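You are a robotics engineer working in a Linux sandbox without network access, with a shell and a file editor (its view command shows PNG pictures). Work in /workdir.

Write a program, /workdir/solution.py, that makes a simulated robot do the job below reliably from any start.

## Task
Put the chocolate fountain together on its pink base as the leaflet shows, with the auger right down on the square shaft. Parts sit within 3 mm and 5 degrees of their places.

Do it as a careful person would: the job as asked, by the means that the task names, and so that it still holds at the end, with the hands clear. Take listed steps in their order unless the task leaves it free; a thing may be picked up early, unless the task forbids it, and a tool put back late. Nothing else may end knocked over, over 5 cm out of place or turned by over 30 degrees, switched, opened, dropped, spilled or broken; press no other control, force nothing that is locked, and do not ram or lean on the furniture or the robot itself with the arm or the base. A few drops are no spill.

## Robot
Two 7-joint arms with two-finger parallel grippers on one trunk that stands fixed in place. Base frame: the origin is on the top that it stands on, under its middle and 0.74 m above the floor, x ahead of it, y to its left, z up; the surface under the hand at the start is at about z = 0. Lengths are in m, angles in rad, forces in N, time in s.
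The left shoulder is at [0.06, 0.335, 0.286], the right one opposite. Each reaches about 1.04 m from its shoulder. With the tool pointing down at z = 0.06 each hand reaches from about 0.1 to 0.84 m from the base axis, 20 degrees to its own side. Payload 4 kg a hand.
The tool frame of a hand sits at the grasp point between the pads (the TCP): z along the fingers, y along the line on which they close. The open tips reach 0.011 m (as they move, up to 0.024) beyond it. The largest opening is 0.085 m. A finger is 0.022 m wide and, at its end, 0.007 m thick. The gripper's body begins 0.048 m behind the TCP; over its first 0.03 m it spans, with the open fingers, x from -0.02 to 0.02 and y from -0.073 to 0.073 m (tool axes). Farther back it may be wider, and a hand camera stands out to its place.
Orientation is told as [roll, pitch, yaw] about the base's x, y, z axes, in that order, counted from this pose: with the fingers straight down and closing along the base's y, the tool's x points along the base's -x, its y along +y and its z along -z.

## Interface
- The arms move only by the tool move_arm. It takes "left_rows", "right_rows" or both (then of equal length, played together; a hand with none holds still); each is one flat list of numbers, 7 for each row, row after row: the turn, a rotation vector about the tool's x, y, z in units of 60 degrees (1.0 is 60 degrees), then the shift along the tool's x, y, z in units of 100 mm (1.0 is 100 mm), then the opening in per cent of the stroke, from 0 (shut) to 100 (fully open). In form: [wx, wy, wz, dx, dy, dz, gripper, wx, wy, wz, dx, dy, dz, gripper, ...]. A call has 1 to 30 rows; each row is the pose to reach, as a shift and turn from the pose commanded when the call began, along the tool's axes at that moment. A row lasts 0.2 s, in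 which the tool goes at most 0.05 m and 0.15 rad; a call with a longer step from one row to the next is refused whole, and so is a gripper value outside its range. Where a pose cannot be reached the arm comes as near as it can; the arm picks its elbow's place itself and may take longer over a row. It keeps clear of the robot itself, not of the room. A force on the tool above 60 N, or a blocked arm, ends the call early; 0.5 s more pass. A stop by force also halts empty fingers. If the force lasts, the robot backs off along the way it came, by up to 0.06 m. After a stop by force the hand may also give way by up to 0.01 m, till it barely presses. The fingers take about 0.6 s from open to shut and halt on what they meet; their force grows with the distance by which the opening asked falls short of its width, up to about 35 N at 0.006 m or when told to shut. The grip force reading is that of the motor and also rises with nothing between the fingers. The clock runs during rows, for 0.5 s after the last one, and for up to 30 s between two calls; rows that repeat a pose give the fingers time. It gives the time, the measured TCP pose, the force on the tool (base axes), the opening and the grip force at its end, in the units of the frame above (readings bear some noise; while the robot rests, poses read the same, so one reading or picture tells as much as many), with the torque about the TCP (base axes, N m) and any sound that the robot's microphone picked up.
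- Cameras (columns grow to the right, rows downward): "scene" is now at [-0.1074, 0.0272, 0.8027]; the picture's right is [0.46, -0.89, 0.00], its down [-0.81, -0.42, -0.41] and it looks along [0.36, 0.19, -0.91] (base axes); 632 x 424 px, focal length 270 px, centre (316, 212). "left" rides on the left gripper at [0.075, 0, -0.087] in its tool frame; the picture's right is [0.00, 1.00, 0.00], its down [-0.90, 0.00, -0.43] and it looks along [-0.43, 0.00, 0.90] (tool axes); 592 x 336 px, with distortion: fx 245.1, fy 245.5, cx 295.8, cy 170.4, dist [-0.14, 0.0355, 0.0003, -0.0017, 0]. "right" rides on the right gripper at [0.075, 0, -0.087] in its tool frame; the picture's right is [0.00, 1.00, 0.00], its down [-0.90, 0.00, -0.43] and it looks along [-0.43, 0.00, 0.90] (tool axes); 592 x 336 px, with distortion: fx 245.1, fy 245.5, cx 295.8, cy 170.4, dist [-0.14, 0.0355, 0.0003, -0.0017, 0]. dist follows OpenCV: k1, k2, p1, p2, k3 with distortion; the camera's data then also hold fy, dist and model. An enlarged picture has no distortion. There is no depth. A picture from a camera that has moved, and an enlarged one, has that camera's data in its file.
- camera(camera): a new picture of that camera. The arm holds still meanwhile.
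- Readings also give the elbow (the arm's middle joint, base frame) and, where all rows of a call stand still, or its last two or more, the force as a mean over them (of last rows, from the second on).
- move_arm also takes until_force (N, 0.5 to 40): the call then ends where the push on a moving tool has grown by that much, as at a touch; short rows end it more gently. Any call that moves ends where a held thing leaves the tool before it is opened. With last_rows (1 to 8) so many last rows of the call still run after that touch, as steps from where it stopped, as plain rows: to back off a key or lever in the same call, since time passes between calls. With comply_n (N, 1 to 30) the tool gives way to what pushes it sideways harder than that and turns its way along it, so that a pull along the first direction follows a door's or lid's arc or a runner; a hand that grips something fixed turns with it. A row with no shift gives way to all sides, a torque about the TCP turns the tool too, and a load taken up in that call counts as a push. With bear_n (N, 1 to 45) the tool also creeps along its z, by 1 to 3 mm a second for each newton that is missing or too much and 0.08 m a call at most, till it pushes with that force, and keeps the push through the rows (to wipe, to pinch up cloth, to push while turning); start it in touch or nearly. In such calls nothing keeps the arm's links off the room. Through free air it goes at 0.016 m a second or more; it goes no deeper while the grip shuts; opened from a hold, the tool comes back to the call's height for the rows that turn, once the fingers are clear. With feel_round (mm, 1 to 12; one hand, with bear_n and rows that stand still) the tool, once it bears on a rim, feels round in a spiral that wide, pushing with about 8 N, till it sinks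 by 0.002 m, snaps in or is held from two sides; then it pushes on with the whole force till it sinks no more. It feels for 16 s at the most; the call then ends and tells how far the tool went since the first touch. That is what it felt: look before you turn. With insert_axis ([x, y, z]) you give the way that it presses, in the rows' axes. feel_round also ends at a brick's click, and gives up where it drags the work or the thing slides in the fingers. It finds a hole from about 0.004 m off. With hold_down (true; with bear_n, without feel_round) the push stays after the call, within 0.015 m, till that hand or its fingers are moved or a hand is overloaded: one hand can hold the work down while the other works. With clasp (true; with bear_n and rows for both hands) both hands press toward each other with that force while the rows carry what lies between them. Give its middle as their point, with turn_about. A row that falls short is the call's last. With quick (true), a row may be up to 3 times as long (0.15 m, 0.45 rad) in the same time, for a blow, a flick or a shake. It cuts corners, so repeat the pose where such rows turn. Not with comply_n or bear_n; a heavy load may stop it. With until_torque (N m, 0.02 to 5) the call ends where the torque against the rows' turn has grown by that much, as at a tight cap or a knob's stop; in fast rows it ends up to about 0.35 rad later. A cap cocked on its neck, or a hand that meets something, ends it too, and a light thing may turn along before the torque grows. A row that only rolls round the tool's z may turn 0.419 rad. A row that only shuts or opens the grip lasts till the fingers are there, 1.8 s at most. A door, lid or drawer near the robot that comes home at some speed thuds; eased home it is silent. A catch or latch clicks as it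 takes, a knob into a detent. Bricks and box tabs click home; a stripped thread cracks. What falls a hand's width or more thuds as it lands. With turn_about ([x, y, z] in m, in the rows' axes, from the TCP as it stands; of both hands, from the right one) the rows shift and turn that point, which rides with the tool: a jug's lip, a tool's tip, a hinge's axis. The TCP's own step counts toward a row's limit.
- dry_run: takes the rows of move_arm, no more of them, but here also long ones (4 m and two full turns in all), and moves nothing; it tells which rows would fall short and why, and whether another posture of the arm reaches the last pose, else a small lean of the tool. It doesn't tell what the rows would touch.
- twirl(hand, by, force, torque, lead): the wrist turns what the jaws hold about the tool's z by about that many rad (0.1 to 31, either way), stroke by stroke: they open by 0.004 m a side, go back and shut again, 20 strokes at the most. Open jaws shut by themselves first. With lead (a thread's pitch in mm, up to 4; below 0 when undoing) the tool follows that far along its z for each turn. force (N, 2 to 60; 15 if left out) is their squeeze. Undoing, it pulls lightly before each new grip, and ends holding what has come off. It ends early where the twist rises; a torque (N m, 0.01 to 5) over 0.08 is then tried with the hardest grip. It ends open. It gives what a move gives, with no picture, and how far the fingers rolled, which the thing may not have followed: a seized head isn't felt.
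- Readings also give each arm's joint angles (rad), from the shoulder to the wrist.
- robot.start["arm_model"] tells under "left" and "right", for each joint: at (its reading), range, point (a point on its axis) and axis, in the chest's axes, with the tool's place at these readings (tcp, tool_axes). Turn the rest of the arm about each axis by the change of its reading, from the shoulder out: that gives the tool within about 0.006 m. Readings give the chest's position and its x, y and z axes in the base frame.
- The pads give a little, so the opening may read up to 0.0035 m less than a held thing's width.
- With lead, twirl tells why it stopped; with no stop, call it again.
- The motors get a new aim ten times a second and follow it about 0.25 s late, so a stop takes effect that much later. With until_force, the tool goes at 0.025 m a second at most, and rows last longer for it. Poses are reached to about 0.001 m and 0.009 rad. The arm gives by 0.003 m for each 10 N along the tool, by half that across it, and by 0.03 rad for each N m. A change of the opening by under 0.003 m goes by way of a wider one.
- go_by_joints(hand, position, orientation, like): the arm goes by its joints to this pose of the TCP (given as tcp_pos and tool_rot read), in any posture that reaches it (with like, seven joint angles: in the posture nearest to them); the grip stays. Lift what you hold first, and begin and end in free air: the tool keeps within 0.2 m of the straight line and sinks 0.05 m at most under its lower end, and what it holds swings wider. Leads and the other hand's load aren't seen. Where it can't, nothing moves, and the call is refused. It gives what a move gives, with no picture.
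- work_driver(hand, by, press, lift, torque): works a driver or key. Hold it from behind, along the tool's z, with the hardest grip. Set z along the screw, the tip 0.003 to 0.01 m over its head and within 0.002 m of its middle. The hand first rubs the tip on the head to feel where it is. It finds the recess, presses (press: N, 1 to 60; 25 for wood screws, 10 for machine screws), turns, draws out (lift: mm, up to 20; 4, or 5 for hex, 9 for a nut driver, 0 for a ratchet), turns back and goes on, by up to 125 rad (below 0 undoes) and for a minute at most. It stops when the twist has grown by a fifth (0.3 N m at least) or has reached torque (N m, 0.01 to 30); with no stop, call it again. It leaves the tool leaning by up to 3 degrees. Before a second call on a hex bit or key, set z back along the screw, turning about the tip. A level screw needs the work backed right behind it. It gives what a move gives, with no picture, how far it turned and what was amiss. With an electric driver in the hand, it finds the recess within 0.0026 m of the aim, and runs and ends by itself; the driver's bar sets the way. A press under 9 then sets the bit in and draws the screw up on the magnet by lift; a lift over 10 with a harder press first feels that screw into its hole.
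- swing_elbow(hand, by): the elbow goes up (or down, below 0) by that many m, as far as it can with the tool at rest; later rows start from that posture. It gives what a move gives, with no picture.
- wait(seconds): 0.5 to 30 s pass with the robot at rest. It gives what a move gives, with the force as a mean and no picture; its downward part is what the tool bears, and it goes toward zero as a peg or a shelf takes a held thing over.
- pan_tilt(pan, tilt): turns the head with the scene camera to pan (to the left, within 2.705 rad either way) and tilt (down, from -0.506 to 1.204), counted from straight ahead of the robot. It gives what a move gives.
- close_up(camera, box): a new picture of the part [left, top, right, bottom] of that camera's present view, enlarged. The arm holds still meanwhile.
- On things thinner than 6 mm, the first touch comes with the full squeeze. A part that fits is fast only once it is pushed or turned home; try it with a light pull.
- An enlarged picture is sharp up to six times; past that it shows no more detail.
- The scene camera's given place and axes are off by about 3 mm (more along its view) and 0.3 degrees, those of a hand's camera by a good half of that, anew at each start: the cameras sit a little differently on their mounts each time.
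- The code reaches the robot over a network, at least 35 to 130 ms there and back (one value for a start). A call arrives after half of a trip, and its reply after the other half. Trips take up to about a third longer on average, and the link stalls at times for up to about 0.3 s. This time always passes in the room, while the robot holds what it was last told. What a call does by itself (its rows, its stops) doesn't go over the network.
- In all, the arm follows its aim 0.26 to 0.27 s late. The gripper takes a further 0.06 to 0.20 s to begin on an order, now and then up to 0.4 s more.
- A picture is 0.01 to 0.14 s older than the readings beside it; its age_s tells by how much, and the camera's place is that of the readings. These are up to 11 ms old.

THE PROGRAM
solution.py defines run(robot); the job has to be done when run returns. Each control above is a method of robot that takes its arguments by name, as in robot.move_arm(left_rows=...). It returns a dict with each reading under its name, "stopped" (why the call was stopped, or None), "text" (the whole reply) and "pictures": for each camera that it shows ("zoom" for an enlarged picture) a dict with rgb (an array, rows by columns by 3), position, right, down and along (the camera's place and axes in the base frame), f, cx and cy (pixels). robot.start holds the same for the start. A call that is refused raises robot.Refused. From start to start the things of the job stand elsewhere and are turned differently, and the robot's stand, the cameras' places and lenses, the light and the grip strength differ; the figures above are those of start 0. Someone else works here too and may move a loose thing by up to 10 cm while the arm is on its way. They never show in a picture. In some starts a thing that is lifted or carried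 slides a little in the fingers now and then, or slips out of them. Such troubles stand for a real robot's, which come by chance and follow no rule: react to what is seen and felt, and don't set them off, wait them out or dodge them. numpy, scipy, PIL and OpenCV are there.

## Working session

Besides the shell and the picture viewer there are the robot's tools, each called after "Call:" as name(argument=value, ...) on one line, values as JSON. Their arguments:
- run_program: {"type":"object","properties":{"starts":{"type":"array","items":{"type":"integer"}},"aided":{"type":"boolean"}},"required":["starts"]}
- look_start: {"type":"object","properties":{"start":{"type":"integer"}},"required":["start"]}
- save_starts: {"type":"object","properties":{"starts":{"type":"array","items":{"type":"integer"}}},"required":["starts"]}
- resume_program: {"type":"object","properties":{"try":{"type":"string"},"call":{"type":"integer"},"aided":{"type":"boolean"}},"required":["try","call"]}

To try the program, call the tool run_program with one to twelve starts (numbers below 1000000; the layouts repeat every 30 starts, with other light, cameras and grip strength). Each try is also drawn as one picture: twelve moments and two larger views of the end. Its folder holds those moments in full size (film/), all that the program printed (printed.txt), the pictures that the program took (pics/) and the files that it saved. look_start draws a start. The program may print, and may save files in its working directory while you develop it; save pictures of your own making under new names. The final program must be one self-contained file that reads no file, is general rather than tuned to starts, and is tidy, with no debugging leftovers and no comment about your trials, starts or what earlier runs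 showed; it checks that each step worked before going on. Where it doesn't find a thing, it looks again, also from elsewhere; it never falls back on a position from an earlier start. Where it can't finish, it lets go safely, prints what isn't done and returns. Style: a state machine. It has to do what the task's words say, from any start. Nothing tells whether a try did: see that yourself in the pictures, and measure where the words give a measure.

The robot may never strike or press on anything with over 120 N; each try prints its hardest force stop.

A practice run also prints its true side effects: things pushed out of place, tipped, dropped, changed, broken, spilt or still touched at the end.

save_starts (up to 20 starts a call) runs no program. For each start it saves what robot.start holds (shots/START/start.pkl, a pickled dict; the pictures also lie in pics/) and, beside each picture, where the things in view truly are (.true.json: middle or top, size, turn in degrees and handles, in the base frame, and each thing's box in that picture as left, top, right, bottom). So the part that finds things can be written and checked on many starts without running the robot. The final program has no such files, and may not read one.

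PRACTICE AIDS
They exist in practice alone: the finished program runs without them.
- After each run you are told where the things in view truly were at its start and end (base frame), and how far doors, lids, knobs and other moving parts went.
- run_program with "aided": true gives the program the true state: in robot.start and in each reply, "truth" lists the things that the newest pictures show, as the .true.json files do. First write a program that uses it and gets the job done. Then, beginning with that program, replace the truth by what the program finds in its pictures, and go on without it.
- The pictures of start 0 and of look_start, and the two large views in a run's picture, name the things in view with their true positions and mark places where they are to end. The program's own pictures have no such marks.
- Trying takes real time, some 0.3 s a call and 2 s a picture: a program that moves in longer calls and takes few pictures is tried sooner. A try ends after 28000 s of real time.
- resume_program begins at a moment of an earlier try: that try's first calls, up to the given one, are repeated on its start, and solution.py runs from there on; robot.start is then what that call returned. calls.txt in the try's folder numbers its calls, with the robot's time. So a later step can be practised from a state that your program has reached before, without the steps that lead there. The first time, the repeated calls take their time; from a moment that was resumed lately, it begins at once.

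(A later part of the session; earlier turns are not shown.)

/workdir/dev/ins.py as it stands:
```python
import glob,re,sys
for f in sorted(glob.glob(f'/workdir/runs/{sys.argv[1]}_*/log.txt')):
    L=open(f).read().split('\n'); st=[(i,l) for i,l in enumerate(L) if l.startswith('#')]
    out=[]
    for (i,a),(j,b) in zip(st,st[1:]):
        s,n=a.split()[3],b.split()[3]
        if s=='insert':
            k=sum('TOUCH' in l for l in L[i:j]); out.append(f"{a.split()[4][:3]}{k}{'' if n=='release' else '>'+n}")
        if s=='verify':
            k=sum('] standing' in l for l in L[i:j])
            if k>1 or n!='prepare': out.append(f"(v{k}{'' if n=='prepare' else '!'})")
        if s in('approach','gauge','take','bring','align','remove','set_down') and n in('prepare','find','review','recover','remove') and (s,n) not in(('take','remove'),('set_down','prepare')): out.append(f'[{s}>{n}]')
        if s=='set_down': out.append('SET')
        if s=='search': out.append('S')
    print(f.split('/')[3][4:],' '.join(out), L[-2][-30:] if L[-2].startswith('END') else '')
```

Call:
run_program(starts=[157,158,159,160,161,162,163,164,165,166,167,168], aided=true)

```text
start 157: the program ran to its end; ended at 958 s after 456 calls; force stops 0; side effects: none; picture: runs/040_start157/film.png
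truly, at the start (base frame, m): fountain base middle [0.267, 0.04, 0.042], turned -71.0 degrees; fountain basin middle [0.22, 0.24, 0.018], turned 90.0 degrees; fountain auger middle [0.353, 0.459, 0.083], turned -119.0 degrees; fountain tower middle [0.202, 0.405, 0.078], turned 122.0 degrees; large fountain tier middle [0.213, -0.183, 0.018], turned 134.0 degrees; middle fountain tier middle [0.433, -0.224, 0.016], turned -98.0 degrees; small fountain tier middle [0.235, -0.462, 0.015], turned -73.0 degrees; fountain crown middle [0.417, 0.04, 0.014], turned -147.0 degrees; auger stabiliser middle [0.354, -0.1, 0.017], turned 153.0 degrees; leaflet middle [0.577, 0.068, 0.133], turned -91.0 degrees
truly, at the end (base frame, m): fountain base middle [0.267, 0.04, 0.042], turned -71.0 degrees; fountain basin middle [0.267, 0.04, 0.074], turned 83.0 degrees; fountain auger middle [0.266, 0.04, 0.152], turned -161.0 degrees; fountain tower middle [0.267, 0.04, 0.138], turned 103.0 degrees; large fountain tier middle [0.267, 0.04, 0.118], turned 107.0 degrees; middle fountain tier middle [0.267, 0.04, 0.154], turned -94.0 degrees; small fountain tier middle [0.268, 0.04, 0.187], turned -104.0 degrees; fountain crown middle [0.267, 0.04, 0.219], turned -87.0 degrees; auger stabiliser middle [0.267, 0.042, 0.235], turned 165.0 degrees
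The fountain is together.
done 8 real 1 inj 2

start 158: the program ran to its end; ended at 1106 s after 532 calls; force stops 0; side effects: none; picture: runs/040_start158/film.png
truly, at the start (base frame, m): fountain base middle [0.263, 0.202, 0.042], turned -90.0 degrees; fountain basin middle [0.321, 0.433, 0.018], turned -175.0 degrees; fountain tower middle [0.126, 0.628, 0.078], turned 126.0 degrees; large fountain tier middle [0.057, 0.174, 0.018], turned -110.0 degrees; middle fountain tier middle [0.199, -0.105, 0.016], turned -79.0 degrees; small fountain tier middle [0.453, -0.141, 0.015], turned -128.0 degrees; fountain crown middle [0.403, 0.253, 0.014], turned -5.0 degrees; auger stabiliser middle [0.278, 0.005, 0.017], turned -156.0 degrees; leaflet middle [0.567, 0.246, 0.133], turned -92.0 degrees
truly, at the end (base frame, m): fountain base middle [0.263, 0.202, 0.042], turned -89.0 degrees; fountain basin middle [0.264, 0.203, 0.074], turned 167.0 degrees; fountain auger middle [0.263, 0.203, 0.152], turned -180.0 degrees; fountain tower middle [0.263, 0.203, 0.138], turned 23.0 degrees; large fountain tier middle [0.263, 0.203, 0.118], turned -69.0 degrees; middle fountain tier middle [0.262, 0.202, 0.154], turned 0.0 degrees; small fountain tier middle [0.263, 0.203, 0.187], turned -18.0 degrees; fountain crown middle [0.263, 0.202, 0.219], turned 115.0 degrees; auger stabiliser middle [0.264, 0.202, 0.235], turned -96.0 degrees
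The fountain is together.
done 8 real 0 inj 3

start 159: the program ran to its end; ended at 991 s after 476 calls; force stops 0; side effects: none; picture: runs/040_start159/film.png
truly, at the start (base frame, m): fountain base middle [0.178, -0.139, 0.042], turned 120.0 degrees; fountain basin middle [0.181, 0.15, 0.018], turned 54.0 degrees; fountain auger middle [0.307, 0.395, 0.083], turned -73.0 degrees; fountain tower middle [0.217, 0.341, 0.078], turned 45.0 degrees; large fountain tier middle [0.361, -0.152, 0.018], turned -83.0 degrees; middle fountain tier middle [0.444, -0.31, 0.016], turned 70.0 degrees; small fountain tier middle [0.316, -0.464, 0.015], turned -56.0 degrees; fountain crown middle [0.4, 0.274, 0.014], turned -81.0 degrees; auger stabiliser middle [0.358, 0.051, 0.017], turned -59.0 degrees; leaflet middle [0.571, -0.002, 0.133], turned -89.0 degrees
truly, at the end (base frame, m): fountain base middle [0.178, -0.139, 0.042], turned 120.0 degrees; fountain basin middle [0.177, -0.14, 0.074], turned 76.0 degrees; fountain auger middle [0.178, -0.139, 0.152], turned 30.0 degrees; fountain tower middle [0.177, -0.141, 0.138], turned 38.0 degrees; large fountain tier middle [0.178, -0.141, 0.118], turned -116.0 degrees; middle fountain tier middle [0.178, -0.141, 0.154], turned 30.0 degrees; small fountain tier middle [0.178, -0.141, 0.187], turned 20.0 degrees; fountain crown middle [0.178, -0.14, 0.219], turned -157.0 degrees; auger stabiliser middle [0.178, -0.139, 0.235], turned -79.0 degrees
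The fountain is together.
done 8 real 0 inj 2

start 160: the program ran to its end; ended at 823 s after 368 calls; force stops 0; side effects: none; picture: runs/040_start160/film.png
truly, at the start (base frame, m): fountain base middle [0.212, -0.056, 0.042], turned -6.0 degrees; fountain basin middle [0.242, 0.121, 0.018], turned -89.0 degrees; fountain auger middle [0.17, 0.319, 0.083], turned -79.0 degrees; fountain tower middle [0.444, 0.261, 0.078], turned 35.0 degrees; large fountain tier middle [0.179, -0.223, 0.018], turned 93.0 degrees; middle fountain tier middle [0.194, -0.377, 0.016], turned 28.0 degrees; small fountain tier middle [0.356, -0.313, 0.015], turned 72.0 degrees; fountain crown middle [0.327, 0.313, 0.014], turned 97.0 degrees; auger stabiliser middle [0.363, -0.036, 0.017], turned -57.0 degrees; leaflet middle [0.532, -0.062, 0.133], turned -85.0 degrees
truly, at the end (base frame, m): fountain base middle [0.284, -0.103, 0.042], turned -9.0 degrees; fountain basin middle [0.284, -0.103, 0.074], turned -64.0 degrees; fountain auger middle [0.284, -0.103, 0.152], turned -98.0 degrees; fountain tower middle [0.283, -0.102, 0.138], turned 91.0 degrees; large fountain tier middle [0.283, -0.101, 0.118], turned 83.0 degrees; middle fountain tier middle [0.284, -0.101, 0.154], turned 26.0 degrees; small fountain tier middle [0.284, -0.102, 0.187], turned 32.0 degrees; fountain crown middle [0.284, -0.102, 0.219], turned -57.0 degrees; auger stabiliser middle [0.284, -0.103, 0.235], turned -67.0 degrees
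The fountain is together.
done 8 real 0 inj 1

start 161: the program ran to its end; ended at 1104 s after 571 calls; force stops 0; side effects: none; picture: runs/040_start161/film.png
truly, at the start (base frame, m): fountain base middle [0.438, -0.059, 0.042], turned 168.0 degrees; fountain basin middle [0.499, -0.308, 0.018], turned -118.0 degrees; fountain auger middle [0.325, -0.364, 0.083], turned 107.0 degrees; fountain tower middle [0.347, -0.55, 0.078], turned 56.0 degrees; large fountain tier middle [0.424, 0.135, 0.018], turned 107.0 degrees; middle fountain tier middle [0.297, 0.367, 0.016], turned 122.0 degrees; small fountain tier middle [0.453, 0.321, 0.015], turned 38.0 degrees; fountain crown middle [0.265, -0.434, 0.014], turned -51.0 degrees; auger stabiliser middle [0.242, 0.235, 0.017], turned 30.0 degrees; leaflet middle [0.194, -0.028, 0.133], turned 93.0 degrees
truly, at the end (base frame, m): fountain base middle [0.438, -0.059, 0.042], turned 168.0 degrees; fountain basin middle [0.438, -0.06, 0.074], turned -82.0 degrees; fountain auger middle [0.438, -0.06, 0.152], turned 167.0 degrees; fountain tower middle [0.438, -0.06, 0.138], turned 54.0 degrees; large fountain tier middle [0.438, -0.06, 0.118], turned 101.0 degrees; middle fountain tier middle [0.437, -0.06, 0.154], turned 51.0 degrees; small fountain tier middle [0.437, -0.059, 0.187], turned -8.0 degrees; fountain crown middle [0.437, -0.06, 0.219], turned -6.0 degrees; auger stabiliser middle [0.437, -0.06, 0.235], turned 68.0 degrees
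The fountain is together.
done 8 real 0 inj 4

start 162: the program ran to its end; ended at 1868 s after 845 calls; force stops 0; side effects: none; picture: runs/040_start162/film.png
truly, at the start (base frame, m): fountain base middle [0.243, -0.105, 0.042], turned -94.0 degrees; fountain basin middle [0.274, 0.108, 0.018], turned 94.0 degrees; fountain auger middle [0.153, 0.25, 0.083], turned -118.0 degrees; fountain tower middle [0.403, 0.251, 0.078], turned -70.0 degrees; large fountain tier middle [0.29, -0.269, 0.018], turned -94.0 degrees; middle fountain tier middle [0.163, -0.432, 0.016], turned -105.0 degrees; small fountain tier middle [0.459, -0.377, 0.015], turned -7.0 degrees; fountain crown middle [0.194, 0.358, 0.014], turned -105.0 degrees; auger stabiliser middle [0.407, -0.048, 0.017], turned 11.0 degrees; leaflet middle [0.582, -0.085, 0.133], turned -80.0 degrees; leaflet middle [0.921, -0.1, 0.133], turned 90.0 degrees
truly, at the end (base frame, m): fountain base middle [0.244, -0.108, 0.042], turned -94.0 degrees; fountain basin middle [0.244, -0.109, 0.074], turned 80.0 degrees; fountain auger middle [0.349, -0.511, 0.083], turned 105.0 degrees; fountain tower middle [0.31, 0.093, 0.078], turned -120.0 degrees; large fountain tier middle [0.29, -0.269, 0.018], turned -94.0 degrees; middle fountain tier middle [0.163, -0.432, 0.016], turned -105.0 degrees; small fountain tier middle [0.459, -0.377, 0.015], turned -7.0 degrees; fountain crown middle [0.194, 0.358, 0.014], turned -105.0 degrees; auger stabiliser middle [0.407, -0.048, 0.017], turned 11.0 degrees
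Stopped: no progress at 'prepare'. Not put on: auger, tower, large tier, middle tier, small tier, crown, stabiliser.
done 1 real 0 inj 1

start 163: the program ran to its end; ended at 989 s after 441 calls; force stops 0; side effects: none; picture: runs/040_start163/film.png
truly, at the start (base frame, m): fountain base middle [0.192, 0.038, 0.042], turned 112.0 degrees; fountain basin middle [0.259, 0.273, 0.018], turned -99.0 degrees; fountain auger middle [0.192, 0.482, 0.083], turned -94.0 degrees; fountain tower middle [0.406, 0.437, 0.078], turned -2.0 degrees; large fountain tier middle [0.258, -0.147, 0.018], turned -72.0 degrees; middle fountain tier middle [0.428, -0.323, 0.016], turned -31.0 degrees; small fountain tier middle [0.237, -0.422, 0.015], turned 97.0 degrees; fountain crown middle [0.391, 0.54, 0.014], turned -95.0 degrees; auger stabiliser middle [0.229, -0.275, 0.017], turned -35.0 degrees; leaflet middle [0.539, 0.155, 0.133], turned -81.0 degrees
truly, at the end (base frame, m): fountain base middle [0.185, -0.026, 0.042], turned 118.0 degrees; fountain basin middle [0.185, -0.026, 0.074], turned -49.0 degrees; fountain auger middle [0.185, -0.026, 0.152], turned -152.0 degrees; fountain tower middle [0.185, -0.025, 0.138], turned -28.0 degrees; large fountain tier middle [0.185, -0.025, 0.118], turned -60.0 degrees; middle fountain tier middle [0.185, -0.026, 0.154], turned -77.0 degrees; small fountain tier middle [0.184, -0.025, 0.187], turned 90.0 degrees; fountain crown middle [0.186, -0.026, 0.219], turned -180.0 degrees; auger stabiliser middle [0.185, -0.027, 0.235], turned -51.0 degrees
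The fountain is together.
done 8 real 0 inj 2

start 164: the program ran to its end; ended at 838 s after 379 calls; force stops 0; side effects: none; picture: runs/040_start164/film.png
truly, at the start (base frame, m): fountain base middle [0.153, 0.117, 0.042], turned 80.0 degrees; fountain basin middle [0.259, 0.339, 0.018], turned 92.0 degrees; fountain auger middle [0.333, 0.475, 0.083], turned -87.0 degrees; fountain tower middle [0.16, 0.498, 0.078], turned 134.0 degrees; large fountain tier middle [0.386, 0.022, 0.018], turned 2.0 degrees; middle fountain tier middle [0.19, -0.13, 0.016], turned 97.0 degrees; small fountain tier middle [0.239, -0.381, 0.015], turned -116.0 degrees; fountain crown middle [0.403, 0.186, 0.014], turned -102.0 degrees; auger stabiliser middle [0.29, -0.292, 0.017], turned 159.0 degrees; leaflet middle [0.58, 0.057, 0.133], turned -93.0 degrees
truly, at the end (base frame, m): fountain base middle [0.153, 0.117, 0.042], turned 80.0 degrees; fountain basin middle [0.153, 0.117, 0.074], turned 97.0 degrees; fountain auger middle [0.153, 0.117, 0.152], turned -100.0 degrees; fountain tower middle [0.153, 0.117, 0.138], turned 154.0 degrees; large fountain tier middle [0.153, 0.117, 0.118], turned 41.0 degrees; middle fountain tier middle [0.153, 0.117, 0.154], turned 77.0 degrees; small fountain tier middle [0.153, 0.116, 0.187], turned -150.0 degrees; fountain crown middle [0.154, 0.117, 0.219], turned -120.0 degrees; auger stabiliser middle [0.154, 0.117, 0.235], turned 178.0 degrees
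The fountain is together.
done 8 real 0 inj 1

start 165: the program ran to its end; ended at 1316 s after 613 calls; force stops 0; side effects: none; picture: runs/040_start165/film.png
truly, at the start (base frame, m): fountain base middle [0.252, 0.213, 0.042], turned 102.0 degrees; fountain basin middle [0.268, 0.406, 0.018], turned -93.0 degrees; fountain auger middle [0.413, 0.646, 0.083], turned -76.0 degrees; large fountain tier middle [0.251, 0.047, 0.018], turned -85.0 degrees; middle fountain tier middle [0.166, -0.118, 0.016], turned 52.0 degrees; small fountain tier middle [0.29, -0.321, 0.015], turned -164.0 degrees; fountain crown middle [0.497, 0.468, 0.014], turned -58.0 degrees; auger stabiliser middle [0.352, -0.125, 0.017], turned -92.0 degrees; leaflet middle [0.482, 0.142, 0.133], turned -91.0 degrees
truly, at the end (base frame, m): fountain base middle [0.252, 0.213, 0.042], turned 102.0 degrees; fountain basin middle [0.252, 0.213, 0.074], turned -51.0 degrees; fountain auger middle [0.252, 0.213, 0.152], turned -168.0 degrees; fountain tower middle [0.251, 0.214, 0.138], turned 159.0 degrees; large fountain tier middle [0.251, 0.213, 0.118], turned -76.0 degrees; middle fountain tier middle [0.251, 0.214, 0.154], turned 47.0 degrees; small fountain tier middle [0.252, 0.214, 0.187], turned -158.0 degrees; fountain crown middle [0.252, 0.214, 0.219], turned -54.0 degrees; auger stabiliser middle [0.252, 0.214, 0.235], turned -126.0 degrees
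The fountain is together.
done 8 real 4 inj 0

start 166: the program ran to its end; ended at 840 s after 390 calls; force stops 0; side effects: none; picture: runs/040_start166/film.png
truly, at the start (base frame, m): fountain base middle [0.451, 0.1, 0.042], turned 177.0 degrees; fountain basin middle [0.399, -0.14, 0.018], turned 159.0 degrees; fountain auger middle [0.388, -0.367, 0.083], turned 114.0 degrees; fountain tower middle [0.478, -0.329, 0.078], turned 138.0 degrees; large fountain tier middle [0.435, 0.271, 0.018], turned -65.0 degrees; middle fountain tier middle [0.233, 0.337, 0.016], turned 162.0 degrees; small fountain tier middle [0.475, 0.551, 0.015], turned 2.0 degrees; fountain crown middle [0.3, -0.297, 0.014], turned 115.0 degrees; auger stabiliser middle [0.462, 0.466, 0.017], turned 83.0 degrees; leaflet middle [0.165, 0.034, 0.133], turned 91.0 degrees
truly, at the end (base frame, m): fountain base middle [0.451, 0.1, 0.042], turned 177.0 degrees; fountain basin middle [0.452, 0.101, 0.074], turned -166.0 degrees; fountain auger middle [0.451, 0.101, 0.152], turned 176.0 degrees; fountain tower middle [0.453, 0.101, 0.138], turned -172.0 degrees; large fountain tier middle [0.453, 0.101, 0.118], turned -63.0 degrees; middle fountain tier middle [0.452, 0.101, 0.154], turned -174.0 degrees; small fountain tier middle [0.452, 0.1, 0.187], turned -65.0 degrees; fountain crown middle [0.452, 0.1, 0.219], turned 71.0 degrees; auger stabiliser middle [0.452, 0.101, 0.235], turned -1.0 degrees
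The fountain is together.
done 8 real 0 inj 2

start 167: the program ran to its end; ended at 848 s after 401 calls; force stops 0; side effects: none; picture: runs/040_start167/film.png
truly, at the start (base frame, m): fountain base middle [0.302, 0.013, 0.042], turned 85.0 degrees; fountain basin middle [0.22, 0.229, 0.018], turned -78.0 degrees; fountain auger middle [0.202, 0.412, 0.083], turned -116.0 degrees; fountain tower middle [0.391, 0.427, 0.078], turned -178.0 degrees; large fountain tier middle [0.121, -0.15, 0.018], turned 7.0 degrees; middle fountain tier middle [0.506, -0.336, 0.016], turned 179.0 degrees; small fountain tier middle [0.302, -0.151, 0.015], turned -93.0 degrees; fountain crown middle [0.375, 0.296, 0.014], turned -60.0 degrees; auger stabiliser middle [0.403, -0.133, 0.017], turned -43.0 degrees; leaflet middle [0.561, 0.022, 0.133], turned -92.0 degrees
truly, at the end (base frame, m): fountain base middle [0.302, 0.013, 0.042], turned 85.0 degrees; fountain basin middle [0.302, 0.014, 0.074], turned -103.0 degrees; fountain auger middle [0.302, 0.013, 0.152], turned -96.0 degrees; fountain tower middle [0.302, 0.014, 0.138], turned 91.0 degrees; large fountain tier middle [0.302, 0.014, 0.118], turned 42.0 degrees; middle fountain tier middle [0.301, 0.014, 0.154], turned -129.0 degrees; small fountain tier middle [0.303, 0.014, 0.187], turned -28.0 degrees; fountain crown middle [0.303, 0.013, 0.219], turned -151.0 degrees; auger stabiliser middle [0.303, 0.013, 0.235], turned 3.0 degrees
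The fountain is together.
done 8 real 0 inj 1

start 168: the program ran to its end; ended at 873 s after 407 calls; force stops 0; side effects: none; picture: runs/040_start168/film.png
truly, at the start (base frame, m): fountain base middle [0.155, -0.04, 0.042], turned -154.0 degrees; fountain basin middle [0.282, 0.213, 0.018], turned 89.0 degrees; fountain auger middle [0.161, 0.348, 0.083], turned -66.0 degrees; fountain tower middle [0.508, 0.205, 0.078], turned 72.0 degrees; large fountain tier middle [0.209, -0.217, 0.018], turned -99.0 degrees; middle fountain tier middle [0.206, -0.382, 0.016], turned -98.0 degrees; small fountain tier middle [0.315, -0.586, 0.015], turned 76.0 degrees; fountain crown middle [0.305, 0.38, 0.014], turned -109.0 degrees; auger stabiliser middle [0.323, -0.216, 0.017], turned -90.0 degrees; leaflet middle [0.528, -0.143, 0.133], turned -84.0 degrees; leaflet middle [0.871, -0.05, 0.133], turned 90.0 degrees
truly, at the end (base frame, m): fountain base middle [0.155, -0.04, 0.042], turned -154.0 degrees; fountain basin middle [0.155, -0.039, 0.074], turned 114.0 degrees; fountain auger middle [0.155, -0.039, 0.152], turned -64.0 degrees; fountain tower middle [0.155, -0.039, 0.138], turned 33.0 degrees; large fountain tier middle [0.155, -0.039, 0.118], turned -92.0 degrees; middle fountain tier middle [0.156, -0.039, 0.154], turned -136.0 degrees; small fountain tier middle [0.155, -0.04, 0.187], turned 9.0 degrees; fountain crown middle [0.154, -0.039, 0.219], turned -86.0 degrees; auger stabiliser middle [0.155, -0.039, 0.235], turned -179.0 degrees
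The fountain is together.
done 8 real 0 inj 1
```

```bash
cd /workdir; python dev/ins.py 040; awk '/INJECT/{f=1} f{print}' runs/040_start162/log.txt | grep -v "NONE m0.[012]" | grep -v "^   #.*move_arm" | grep -v "standing scene" | cut -c1-170 | head -150
```

```text
start157 bas1 aug2>ease [take>recover] tow1 [take>recover] lar1 [bring>recover] mid7 sma1 cro1 sta1 (v1!) sta1 lls 165 pics cpu 134.449851303
start158 S [approach>find] bas1 aug2>ease tow1 (v1!) tow1 (v1!) tow1 (v1!) tow1 [take>recover] lar1 [take>recover] [set_down>review] SET mid1 sma2 [take>recover] SET cro1 sta1 lls 186 pics cpu 176.280180324
start159 [take>recover] SET bas1 aug2>ease tow1 (v1!) tow1 (v1!) tow1 (v1!) tow1 (v1!) tow1 lar1 [take>recover] mid1 sma1 cro1 sta1 (v1!) sta1 62 pics cpu 143.78005249999998
start160 bas2 aug2>ease tow1 lar2 [take>recover] mid1 sma1 cro1 sta1 27 pics cpu 110.49941553000001
start161 S bas1 [take>recover] aug2>ease [take>recover] tow1 (v1!) tow1 lar2 mid1 [take>recover] sma1 [take>recover] cro1 sta1 (v1!) sta1 (v1!) sta1 (v1!) sta1 alls 215 pics cpu 173.78465193
start162 S bas21>remove SET bas12 [take>recover] SET aug8>ease (v4!) SET aug10>ease tow1 (v4!) S S SET [approach>find] SET [gauge>prepare] [gauge>prepare] lls 321 pics cpu 467.955866971
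start163 S [take>recover] bas1 [take>recover] SET aug2>ease tow1 lar1 mid1 sma1 cro1 sta1 lls 170 pics cpu 175.543886417
start164 S bas1 aug2>ease tow1 (v2) lar2 mid1 sma1 [take>recover] cro1 sta1 lls 116 pics cpu 100.714751449
start165 S bas1 [bring>recover] SET [bring>recover] SET aug2>ease tow1 (v1!) tow1 (v1!) tow1 (v1!) tow1 lar1 [bring>recover] [bring>recover] mid1 sma1 cro1 sta1 lls 220 pics cpu 238.574298993
start166 [take>recover] bas2 aug2>ease tow1 (v1!) tow1 (v1!) tow1 lar3 [take>recover] mid1 sma1 cro1 sta1 35 pics cpu 117.77807661599999
start167 bas1 aug2>ease tow1 (v1!) tow1 lar1 mid2 sma1 [take>recover] [set_down>review] SET cro1 sta1 (v1!) sta1 lls 142 pics cpu 130.866182378
start168 bas1 aug2>ease tow1 lar1 mid1 sma1 [approach>find] [take>recover] cro1 sta1 (v1!) sta1 (v1!) sta1 lls 134 pics cpu 115.616186388
   INJECT auger 24 36 [246.02  68.36 150.  ] y-136 l0.4
#285 t532 cpu87 recover auger right
#287 t536 cpu87 review auger right
#292 t542 cpu88 find auger right
   scan scene left: ['auger'] ['auger 0.37 [270.78  75.58  13.  ]', 'auger 0.33 [161.37 383.86  13.  ]', 'auger 0.79 [351.07  86.6   13.  ]', 'auger 0.68 [353.47  90.15  
   [79, 80, 81] rummage auger lead 0.79 [351.07  86.6   13.  ] m0.48 c1.00 mid [351.78  92.69  13.7 ] l90 T[350, 93, 13] z0 y-79 l90
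#316 t582 cpu118 prepare auger right
   plan auger ASIDE at40 slack24 right cost 2.56 tilt 62
#317 t582 cpu127 approach auger right
   [82] refit right auger m0.66 c0.98 dz0.0 [271.86  76.57  14.81] y-60 l89.5 T[350, 93, 13] z0 y-79 l90
   [83] refit right auger m0.67 c0.96 dz0.0 [271.93  76.77  14.69] y-63 l89.5 T[350, 93, 13] z0 y-79 l90
#328 t620 cpu127 take auger right
#329 t621 cpu127 remove auger right
   [84] held right auger m0.62 c0.92 dz-0.5 [317.12  16.1  113.86] y-64 l89.6 T[395, 32, 113] z99 y-78 l90
   #332 go_by_joints right t635 F[ 1.1 -0.5 -0.7] M[-0.01 -0.02  0.01] o25.9 [148.41 148.75 194.73] y18 l81.3 
   #333 go_by_joints right t639 F[-0.7  0.2 -1.5] M[-0.02 -0.01 -0.02] o25.9 [310.24 130.33  50.31] y48 l0.1 
   nominal [310.24 130.33  50.31] y48 l0.1 mid [310.25 130.42 133.31] T[308, 132, 130] z47 y28 l1 o25.9
#333 t639 cpu131 set_down auger right
   [85] held right auger m0.54 c0.92 dz-0.3 [310.65 129.75  50.31] y47 l0.1 T[308, 132, 130] z47 y28 l1
   [86] standing right auger m0.53 c1.00 dz0.0 [311.54 128.29   0.  ] y2 l0.0 T[309, 131, 83] z0 y28 l0
#339 t648 cpu132 prepare auger right
   plan auger  at103 slack30 right cost 3.83 tilt 0
#340 t648 cpu136 gauge auger right
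   [87] standing right basin m0.80 c0.95 dz0.5 [ 245.02 -108.12   56.43] y80 l0.0 T[244, -108, 74] z56 y80 l0
   [88] standing right basin m0.79 c0.97 dz1.0 [ 244.61 -108.07   56.44] y79 l0.0 T[244, -108, 74] z56 y80 l0
#345 t667 cpu138 approach auger right
   [89] standing right auger m0.74 c1.00 dz0.9 [310.41 130.77   0.02] y28 l0.0 T[309, 131, 83] z0 y28 l0
   [90] standing right auger m0.74 c1.00 dz0.1 [310.69 132.55   0.02] y-31 l0.0 T[309, 131, 83] z0 y28 l0
#353 t682 cpu139 take auger right
#355 t684 cpu140 bring auger right
   nominal [ 247.13 -113.26  151.02] y-42 l0.1 mid [ 247.07 -113.42  234.02] T[246, -115, 234] z150 y16 l1 o25.9
#357 t693 cpu141 align auger right
   [92] held right auger m0.45 c0.95 dz0.3 [ 247.55 -114.4   151.03] y20 l0.1 T[246, -115, 233] z150 y16 l1
#359 t693 cpu142 insert auger right
#395 t775 cpu143 ease auger right
#398 t781 cpu143 release auger right
#400 t784 cpu143 verify auger right
   [94] standing right auger m0.64 c0.98 dz0.9 [ 245.01 -107.68   69.42] y176 l0.0 T[244, -108, 152] z69 y86 l0
   [95] standing right auger m0.50 c0.99 dz0.8 [ 244.26 -109.78   69.42] y-180 l0.0 T[244, -108, 152] z69 y86 l0
   [96] standing right auger m0.50 c0.98 dz0.3 [ 244.2  -108.49   69.41] y143 l0.0 T[244, -108, 152] z69 y86 l0
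   [97] standing right auger m0.77 c0.97 dz0.1 [ 246.62 -108.6    69.4 ] y2 l0.0 T[244, -108, 152] z69 y86 l0
#410 t816 cpu145 review auger right
#415 t822 cpu146 find auger right
   scan scene left: ['auger'] ['auger 0.33 [167.13 394.27  13.  ]']
   [107] refit right auger m0.82 c0.98 dz0.0 [ 243.95 -108.49   73.11] y87 l0.5 T[244, -108, 152] z69 y86 l0
#433 t846 cpu160 prepare auger right
   plan auger ASIDE at103 slack24 left cost 1.50 tilt 0
#434 t846 cpu163 approach auger left
   [108] refit left auger m0.45 c1.00 dz0.0 [ 244.84 -108.7    74.57] y82 l1.0 T[244, -108, 152] z69 y86 l0
   [109] refit left auger m0.37 c1.00 dz0.0 [ 244.7  -108.26   76.07] y77 l1.2 T[244, -108, 152] z69 y86 l0
#445 t875 cpu164 take auger left
#446 t877 cpu164 remove auger left
   [110] held left auger m0.48 c0.97 dz0.1 [ 246.16 -105.71  176.74] y-134 l1.2 T[245, -108, 253] z169 y86 l1
   #449 go_by_joints left t886 F[ 0.2 -0.5 -0.8] M[ 0.02 -0.05  0.01] o25.9 [310.38  89.74 109.53] y-92 l0.3 
   #450 go_by_joints left t888 F[-0.4 -0.2 -0.2] M[-0.01  0.01 -0.02] o25.9 [309.88  89.44  50.03] y-92 l0.3 
   nominal [309.88  89.44  50.03] y-92 l0.3 mid [309.8   89.81 133.03] T[310, 88, 126] z42 y128 l2 o25.9
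#450 t888 cpu167 set_down auger left
   [111] held left auger m0.43 c0.97 dz-0.2 [310.54  89.14  50.03] y-139 l0.3 T[310, 88, 126] z42 y128 l2
   [112] standing left auger m0.75 c1.00 dz1.6 [311.88  87.1    0.03] y117 l0.0 T[311, 86, 83] z0 y127 l0
#456 t896 cpu168 prepare auger left
   plan auger  at103 slack30 left cost 3.68 tilt 0
#457 t896 cpu172 gauge auger left
   [113] standing left basin m0.76 c0.95 dz0.6 [ 244.93 -108.35   56.45] y80 l0.0 T[244, -108, 74] z56 y80 l0
   [114] standing left basin m0.83 c0.95 dz0.4 [ 245.36 -107.95   56.45] y79 l0.0 T[244, -108, 74] z56 y80 l0
#462 t914 cpu173 approach auger left
   [115] standing left auger m0.69 c1.00 dz0.0 [312.25  85.85   0.04] y88 l0.0 T[311, 86, 83] z0 y127 l0
   [116] standing left auger m0.73 c1.00 dz1.9 [312.46  85.62   0.08] y117 l0.0 T[311, 86, 83] z0 y127 l0
#470 t926 cpu175 take auger left
#472 t929 cpu176 bring auger left
   nominal [ 248.66 -112.98  149.58] y95 l0.3 mid [ 248.43 -113.26  232.58] T[248, -112, 232] z149 y107 l1 o25.9
#474 t939 cpu177 align auger left
   [118] held left auger m0.46 c0.95 dz0.2 [ 249.65 -111.93  149.59] y91 l0.3 T[248, -112, 232] z149 y107 l1
#476 t939 cpu179 insert auger left
#525 t1046 cpu179 ease auger left
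#528 t1053 cpu179 release auger left
#530 t1057 cpu179 verify auger left
   [120] standing left auger m0.76 c0.98 dz1.3 [ 246.38 -108.92   69.43] y128 l0.0 T[244, -108, 152] z69 y176 l0
#531 t1057 cpu179 prepare auger left
   plan tower  at131 slack30 left cost 3.57 tilt 5
#532 t1057 cpu181 gauge tower left
   [121] standing left basin m0.84 c0.87 dz0.8 [ 245.05 -107.82   56.46] y80 l0.0 T[244, -108, 74] z56 y80 l0
   [122] standing left basin m0.81 c0.76 dz0.7 [ 245.2  -108.24   56.46] y80 l0.0 T[244, -108, 74] z56 y80 l0
#536 t1070 cpu183 approach tower left
   [123] standing left tower m0.74 c1.00 dz0.3 [404.19 251.62   0.01] y113 l0.0 T[403, 251, 78] z0 y-70 l0
   [124] standing left tower m0.65 c1.00 dz0.0 [403.85 251.44   0.01] y123 l0.0 T[403, 251, 78] z0 y-70 l0
#544 t1091 cpu184 take tower left
#546 t1093 cpu185 bring tower left
   nominal [ 247.7  -114.03  264.2 ] y47 l0.3 mid [ 247.93 -114.38  341.7 ] T[247, -114, 342] z264 y-146 l0 o35.6
#548 t1104 cpu186 align tower left
   [126] held left tower SLIDESEARCH m0.46 c0.97 dz-0.4 [ 248.05 -113.66  264.19] y78 l0.3 T[247, -114, 342] z264 y-146 l0
#550 t1104 cpu189 insert tower left
   !! MOVED auger [0.244, -0.108, 0.152] -> [0.246, -0.111, 0.152] 2
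#561 t1150 cpu189 release tower left
   !! MOVED auger [0.246, -0.112, 0.152] -> [0.244, -0.108, 0.152] 0
#563 t1154 cpu189 verify tower left
   [128] standing left tower m0.44 c0.84 dz-1.9 [ 250.7  -112.96   59.66] y141 l0.0 T[243, -109, 138] z60 y-148 l0
   [129] standing left tower m0.58 c0.92 dz0.1 [ 244.61 -109.12   59.7 ] y111 l0.0 T[243, -109, 138] z60 y-148 l0
   [130] standing left tower m0.63 c0.88 dz-0.1 [ 243.87 -108.59   59.7 ] y135 l0.0 T[243, -109, 138] z60 y-148 l0
   [131] standing left tower m0.54 c0.95 dz0.2 [ 244.48 -108.38   59.7 ] y139 l0.0 T[243, -109, 138] z60 y-148 l0
#572 t1183 cpu191 review tower left
#578 t1190 cpu193 find auger left
   scan scene left: ['auger', 'tower'] ['auger 0.33 [161.65 382.44  13.  ]', 'tower 0.38 [ 65.1  284.81  77.5 ]']
   [142, 143, 144] rummage auger lead 0.39 [ 253.59 -129.74   78.  ] m0.21 c1.00 mid [ 232.23 -172.52  155.61] l135 T[244, -108, 152] z69 y178 l0
   [145, 146, 147] rummage auger lead 0.39 [ 253.59 -129.74   78.  ] m0.28 c0.94 mid [ 178.87 -111.14  152.19] l135 T[244, -108, 152] z69 y178 l0
   [148, 149, 150] rummage auger lead 0.39 [ 253.59 -129.74   78.  ] m0.20 c0.98 mid [195.79 -95.75 162.82] l136 T[244, -108, 152] z69 y178 l0
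   [151, 152, 153] rummage tower lead 0.39 [ 253.59 -129.74   78.  ] m0.46 c0.92 mid [ 243.63 -108.63  137.96] l0 T[243, -109, 138] z60 y-148 l0
   [154, 155, 156] rummage tower lead 0.39 [ 253.59 -129.74   78.  ] m0.46 c0.92 mid [ 243.54 -108.64  137.96] l0 T[243, -109, 138] z60 y-148 l0
   [157, 158, 159] rummage tower lead 0.39 [ 253.59 -129.74   78.  ] m0.46 c0.93 mid [ 243.81 -108.3   137.95] l0 T[243, -109, 138] z60 y-148 l0
   [160] refit right tower m0.55 c0.94 dz0.0 [ 244.07 -108.36   59.96] y-74 l0.3 T[243, -109, 138] z60 y-148 l0
   [161, 162, 163] rummage auger lead 0.33 [161.65 382.44  13.  ] m0.13 c0.97 mid [200.88 360.74  78.78] l17 T[244, -108, 152] z69 y177 l0
   [164, 165, 166] rummage auger lead 0.33 [161.65 382.44  13.  ] m0.16 c0.99 mid [197.67 362.93  70.9 ] l163 T[244, -108, 152] z69 y177 l0
   [167, 168, 169] rummage auger lead 0.33 [161.65 382.44  13.  ] m0.19 c0.97 mid [186.48 343.69  88.6 ] l26 T[244, -108, 152] z69 y177 l0
#618 t1330 cpu278 search auger left
   scan right left: ['auger'] ['auger 0.39 [ 251.67 -461.19   83.  ]']
   [173] standing left auger m0.38 c0.93 dz-0.1 [202.86 363.53  -0.  ] y-72 l0.0 T[244, -108, 152] z69 y177 l0
   scan left left: ['auger'] ['auger 1.38 [202.86 363.53  83.  ]', 'auger 0.47 [200.86 373.29  83.  ]']
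   [176] standing left auger m0.45 c0.92 dz0.1 [205.56 356.15  -0.  ] y-69 l0.0 T[244, -108, 152] z69 y177 l0
#636 t1398 cpu286 prepare auger left
#638 t1398 cpu287 find auger left
   scan scene left: ['auger'] []
   scan left left: ['auger'] []
   [185, 186, 187] rummage auger lead 0.39 [ 253.59 -129.74   78.  ] m0.22 c0.75 mid [229.9  -60.55 115.42] l137 T[244, -108, 152] z69 y177 l0
   [188, 189, 190] rummage auger lead 0.39 [ 253.59 -129.74   78.  ] m0.18 c0.72 mid [211.58 -62.39 167.58] l47 T[244, -108, 152] z69 y177 l0
   [191, 192, 193] rummage auger lead 0.39 [ 253.59 -129.74   78.  ] m0.21 c0.72 mid [219.33 -64.09 182.22] l48 T[244, -108, 152] z69 y177 l0
#670 t1455 cpu327 search auger left
   scan right left: ['auger'] []
   [196] standing left auger m0.39 c1.00 dz0.7 [195.99 372.62   0.01] y65 l0.0 T[244, -108, 152] z69 y177 l0
   scan left left: ['auger'] ['auger 1.39 [195.99 372.62  83.01]', 'auger 0.42 [195.14 379.22  83.  ]']
   [199] standing left auger m0.38 c1.00 dz-0.0 [189.39 372.47   0.01] y-143 l0.0 T[244, -108, 152] z69 y177 l0
   [200, 201, 202] rummage auger lead 0.42 [195.14 379.22  83.  ] m0.16 c1.00 mid [205.26 361.94  66.81] l155 T[244, -108, 152] z69 y177 l0
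   [203, 204, 205] rummage auger lead 0.42 [195.14 379.22  83.  ] m0.23 c0.98 mid [199.11 371.36  73.5 ] l5 T[244, -108, 152] z69 y177 l0
   [206, 207, 208] rummage auger lead 0.42 [195.14 379.22  83.  ] m0.21 c1.00 mid [212.65 363.14  67.85] l159 T[244, -108, 152] z69 y177 l0
   [209] standing right auger m0.42 c0.94 dz-0.0 [ 192.06 -460.74   -0.  ] y-108 l0.0 T[244, -108, 152] z69 y177 l0
   scan right left: ['auger'] ['auger 1.42 [ 192.06 -460.74   83.  ]']
   scan left left: ['auger'] []
   scan right left: ['auger'] ['auger 0.33 [ 525.9  -263.18   13.  ]']
   scan right left: ['auger'] []
   scan right left: ['auger'] ['auger 0.35 [ 525.68 -294.05   13.  ]']
   scan right left: ['auger'] []
   scan left left: ['auger'] []
   scan right left: ['auger'] ['auger 0.36 [264.25 -54.93  13.  ]']
   [227] standing right auger m0.38 c0.99 dz-0.2 [ 144.09 -454.41   -0.  ] y144 l0.0 T[244, -108, 152] z69 y177 l0
   scan right left: ['auger'] ['auger 1.38 [ 144.09 -454.41   83.  ]', 'auger 0.33 [ 212.01 -509.08   83.  ]']
   [230] standing right auger m0.42 c0.85 dz-0.1 [ 164.98 -445.54   -0.01] y115 l0.0 T[244, -108, 152] z69 y177 l0
#752 t1660 cpu385 prepare auger left
   plan tower ASIDE at131 slack24 right cost 2.55 tilt 0
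#753 t1660 cpu389 approach auger right
   [231] refit right tower m0.67 c0.98 dz0.0 [ 242.65 -111.47   59.75] y-74 l0.9 T[243, -109, 138] z60 y-148 l0
   [232] refit right tower m0.62 c0.96 dz0.0 [ 242.15 -111.56   59.46] y-74 l1.0 T[243, -109, 138] z60 y-148 l0
#760 t1680 cpu390 take auger right
```

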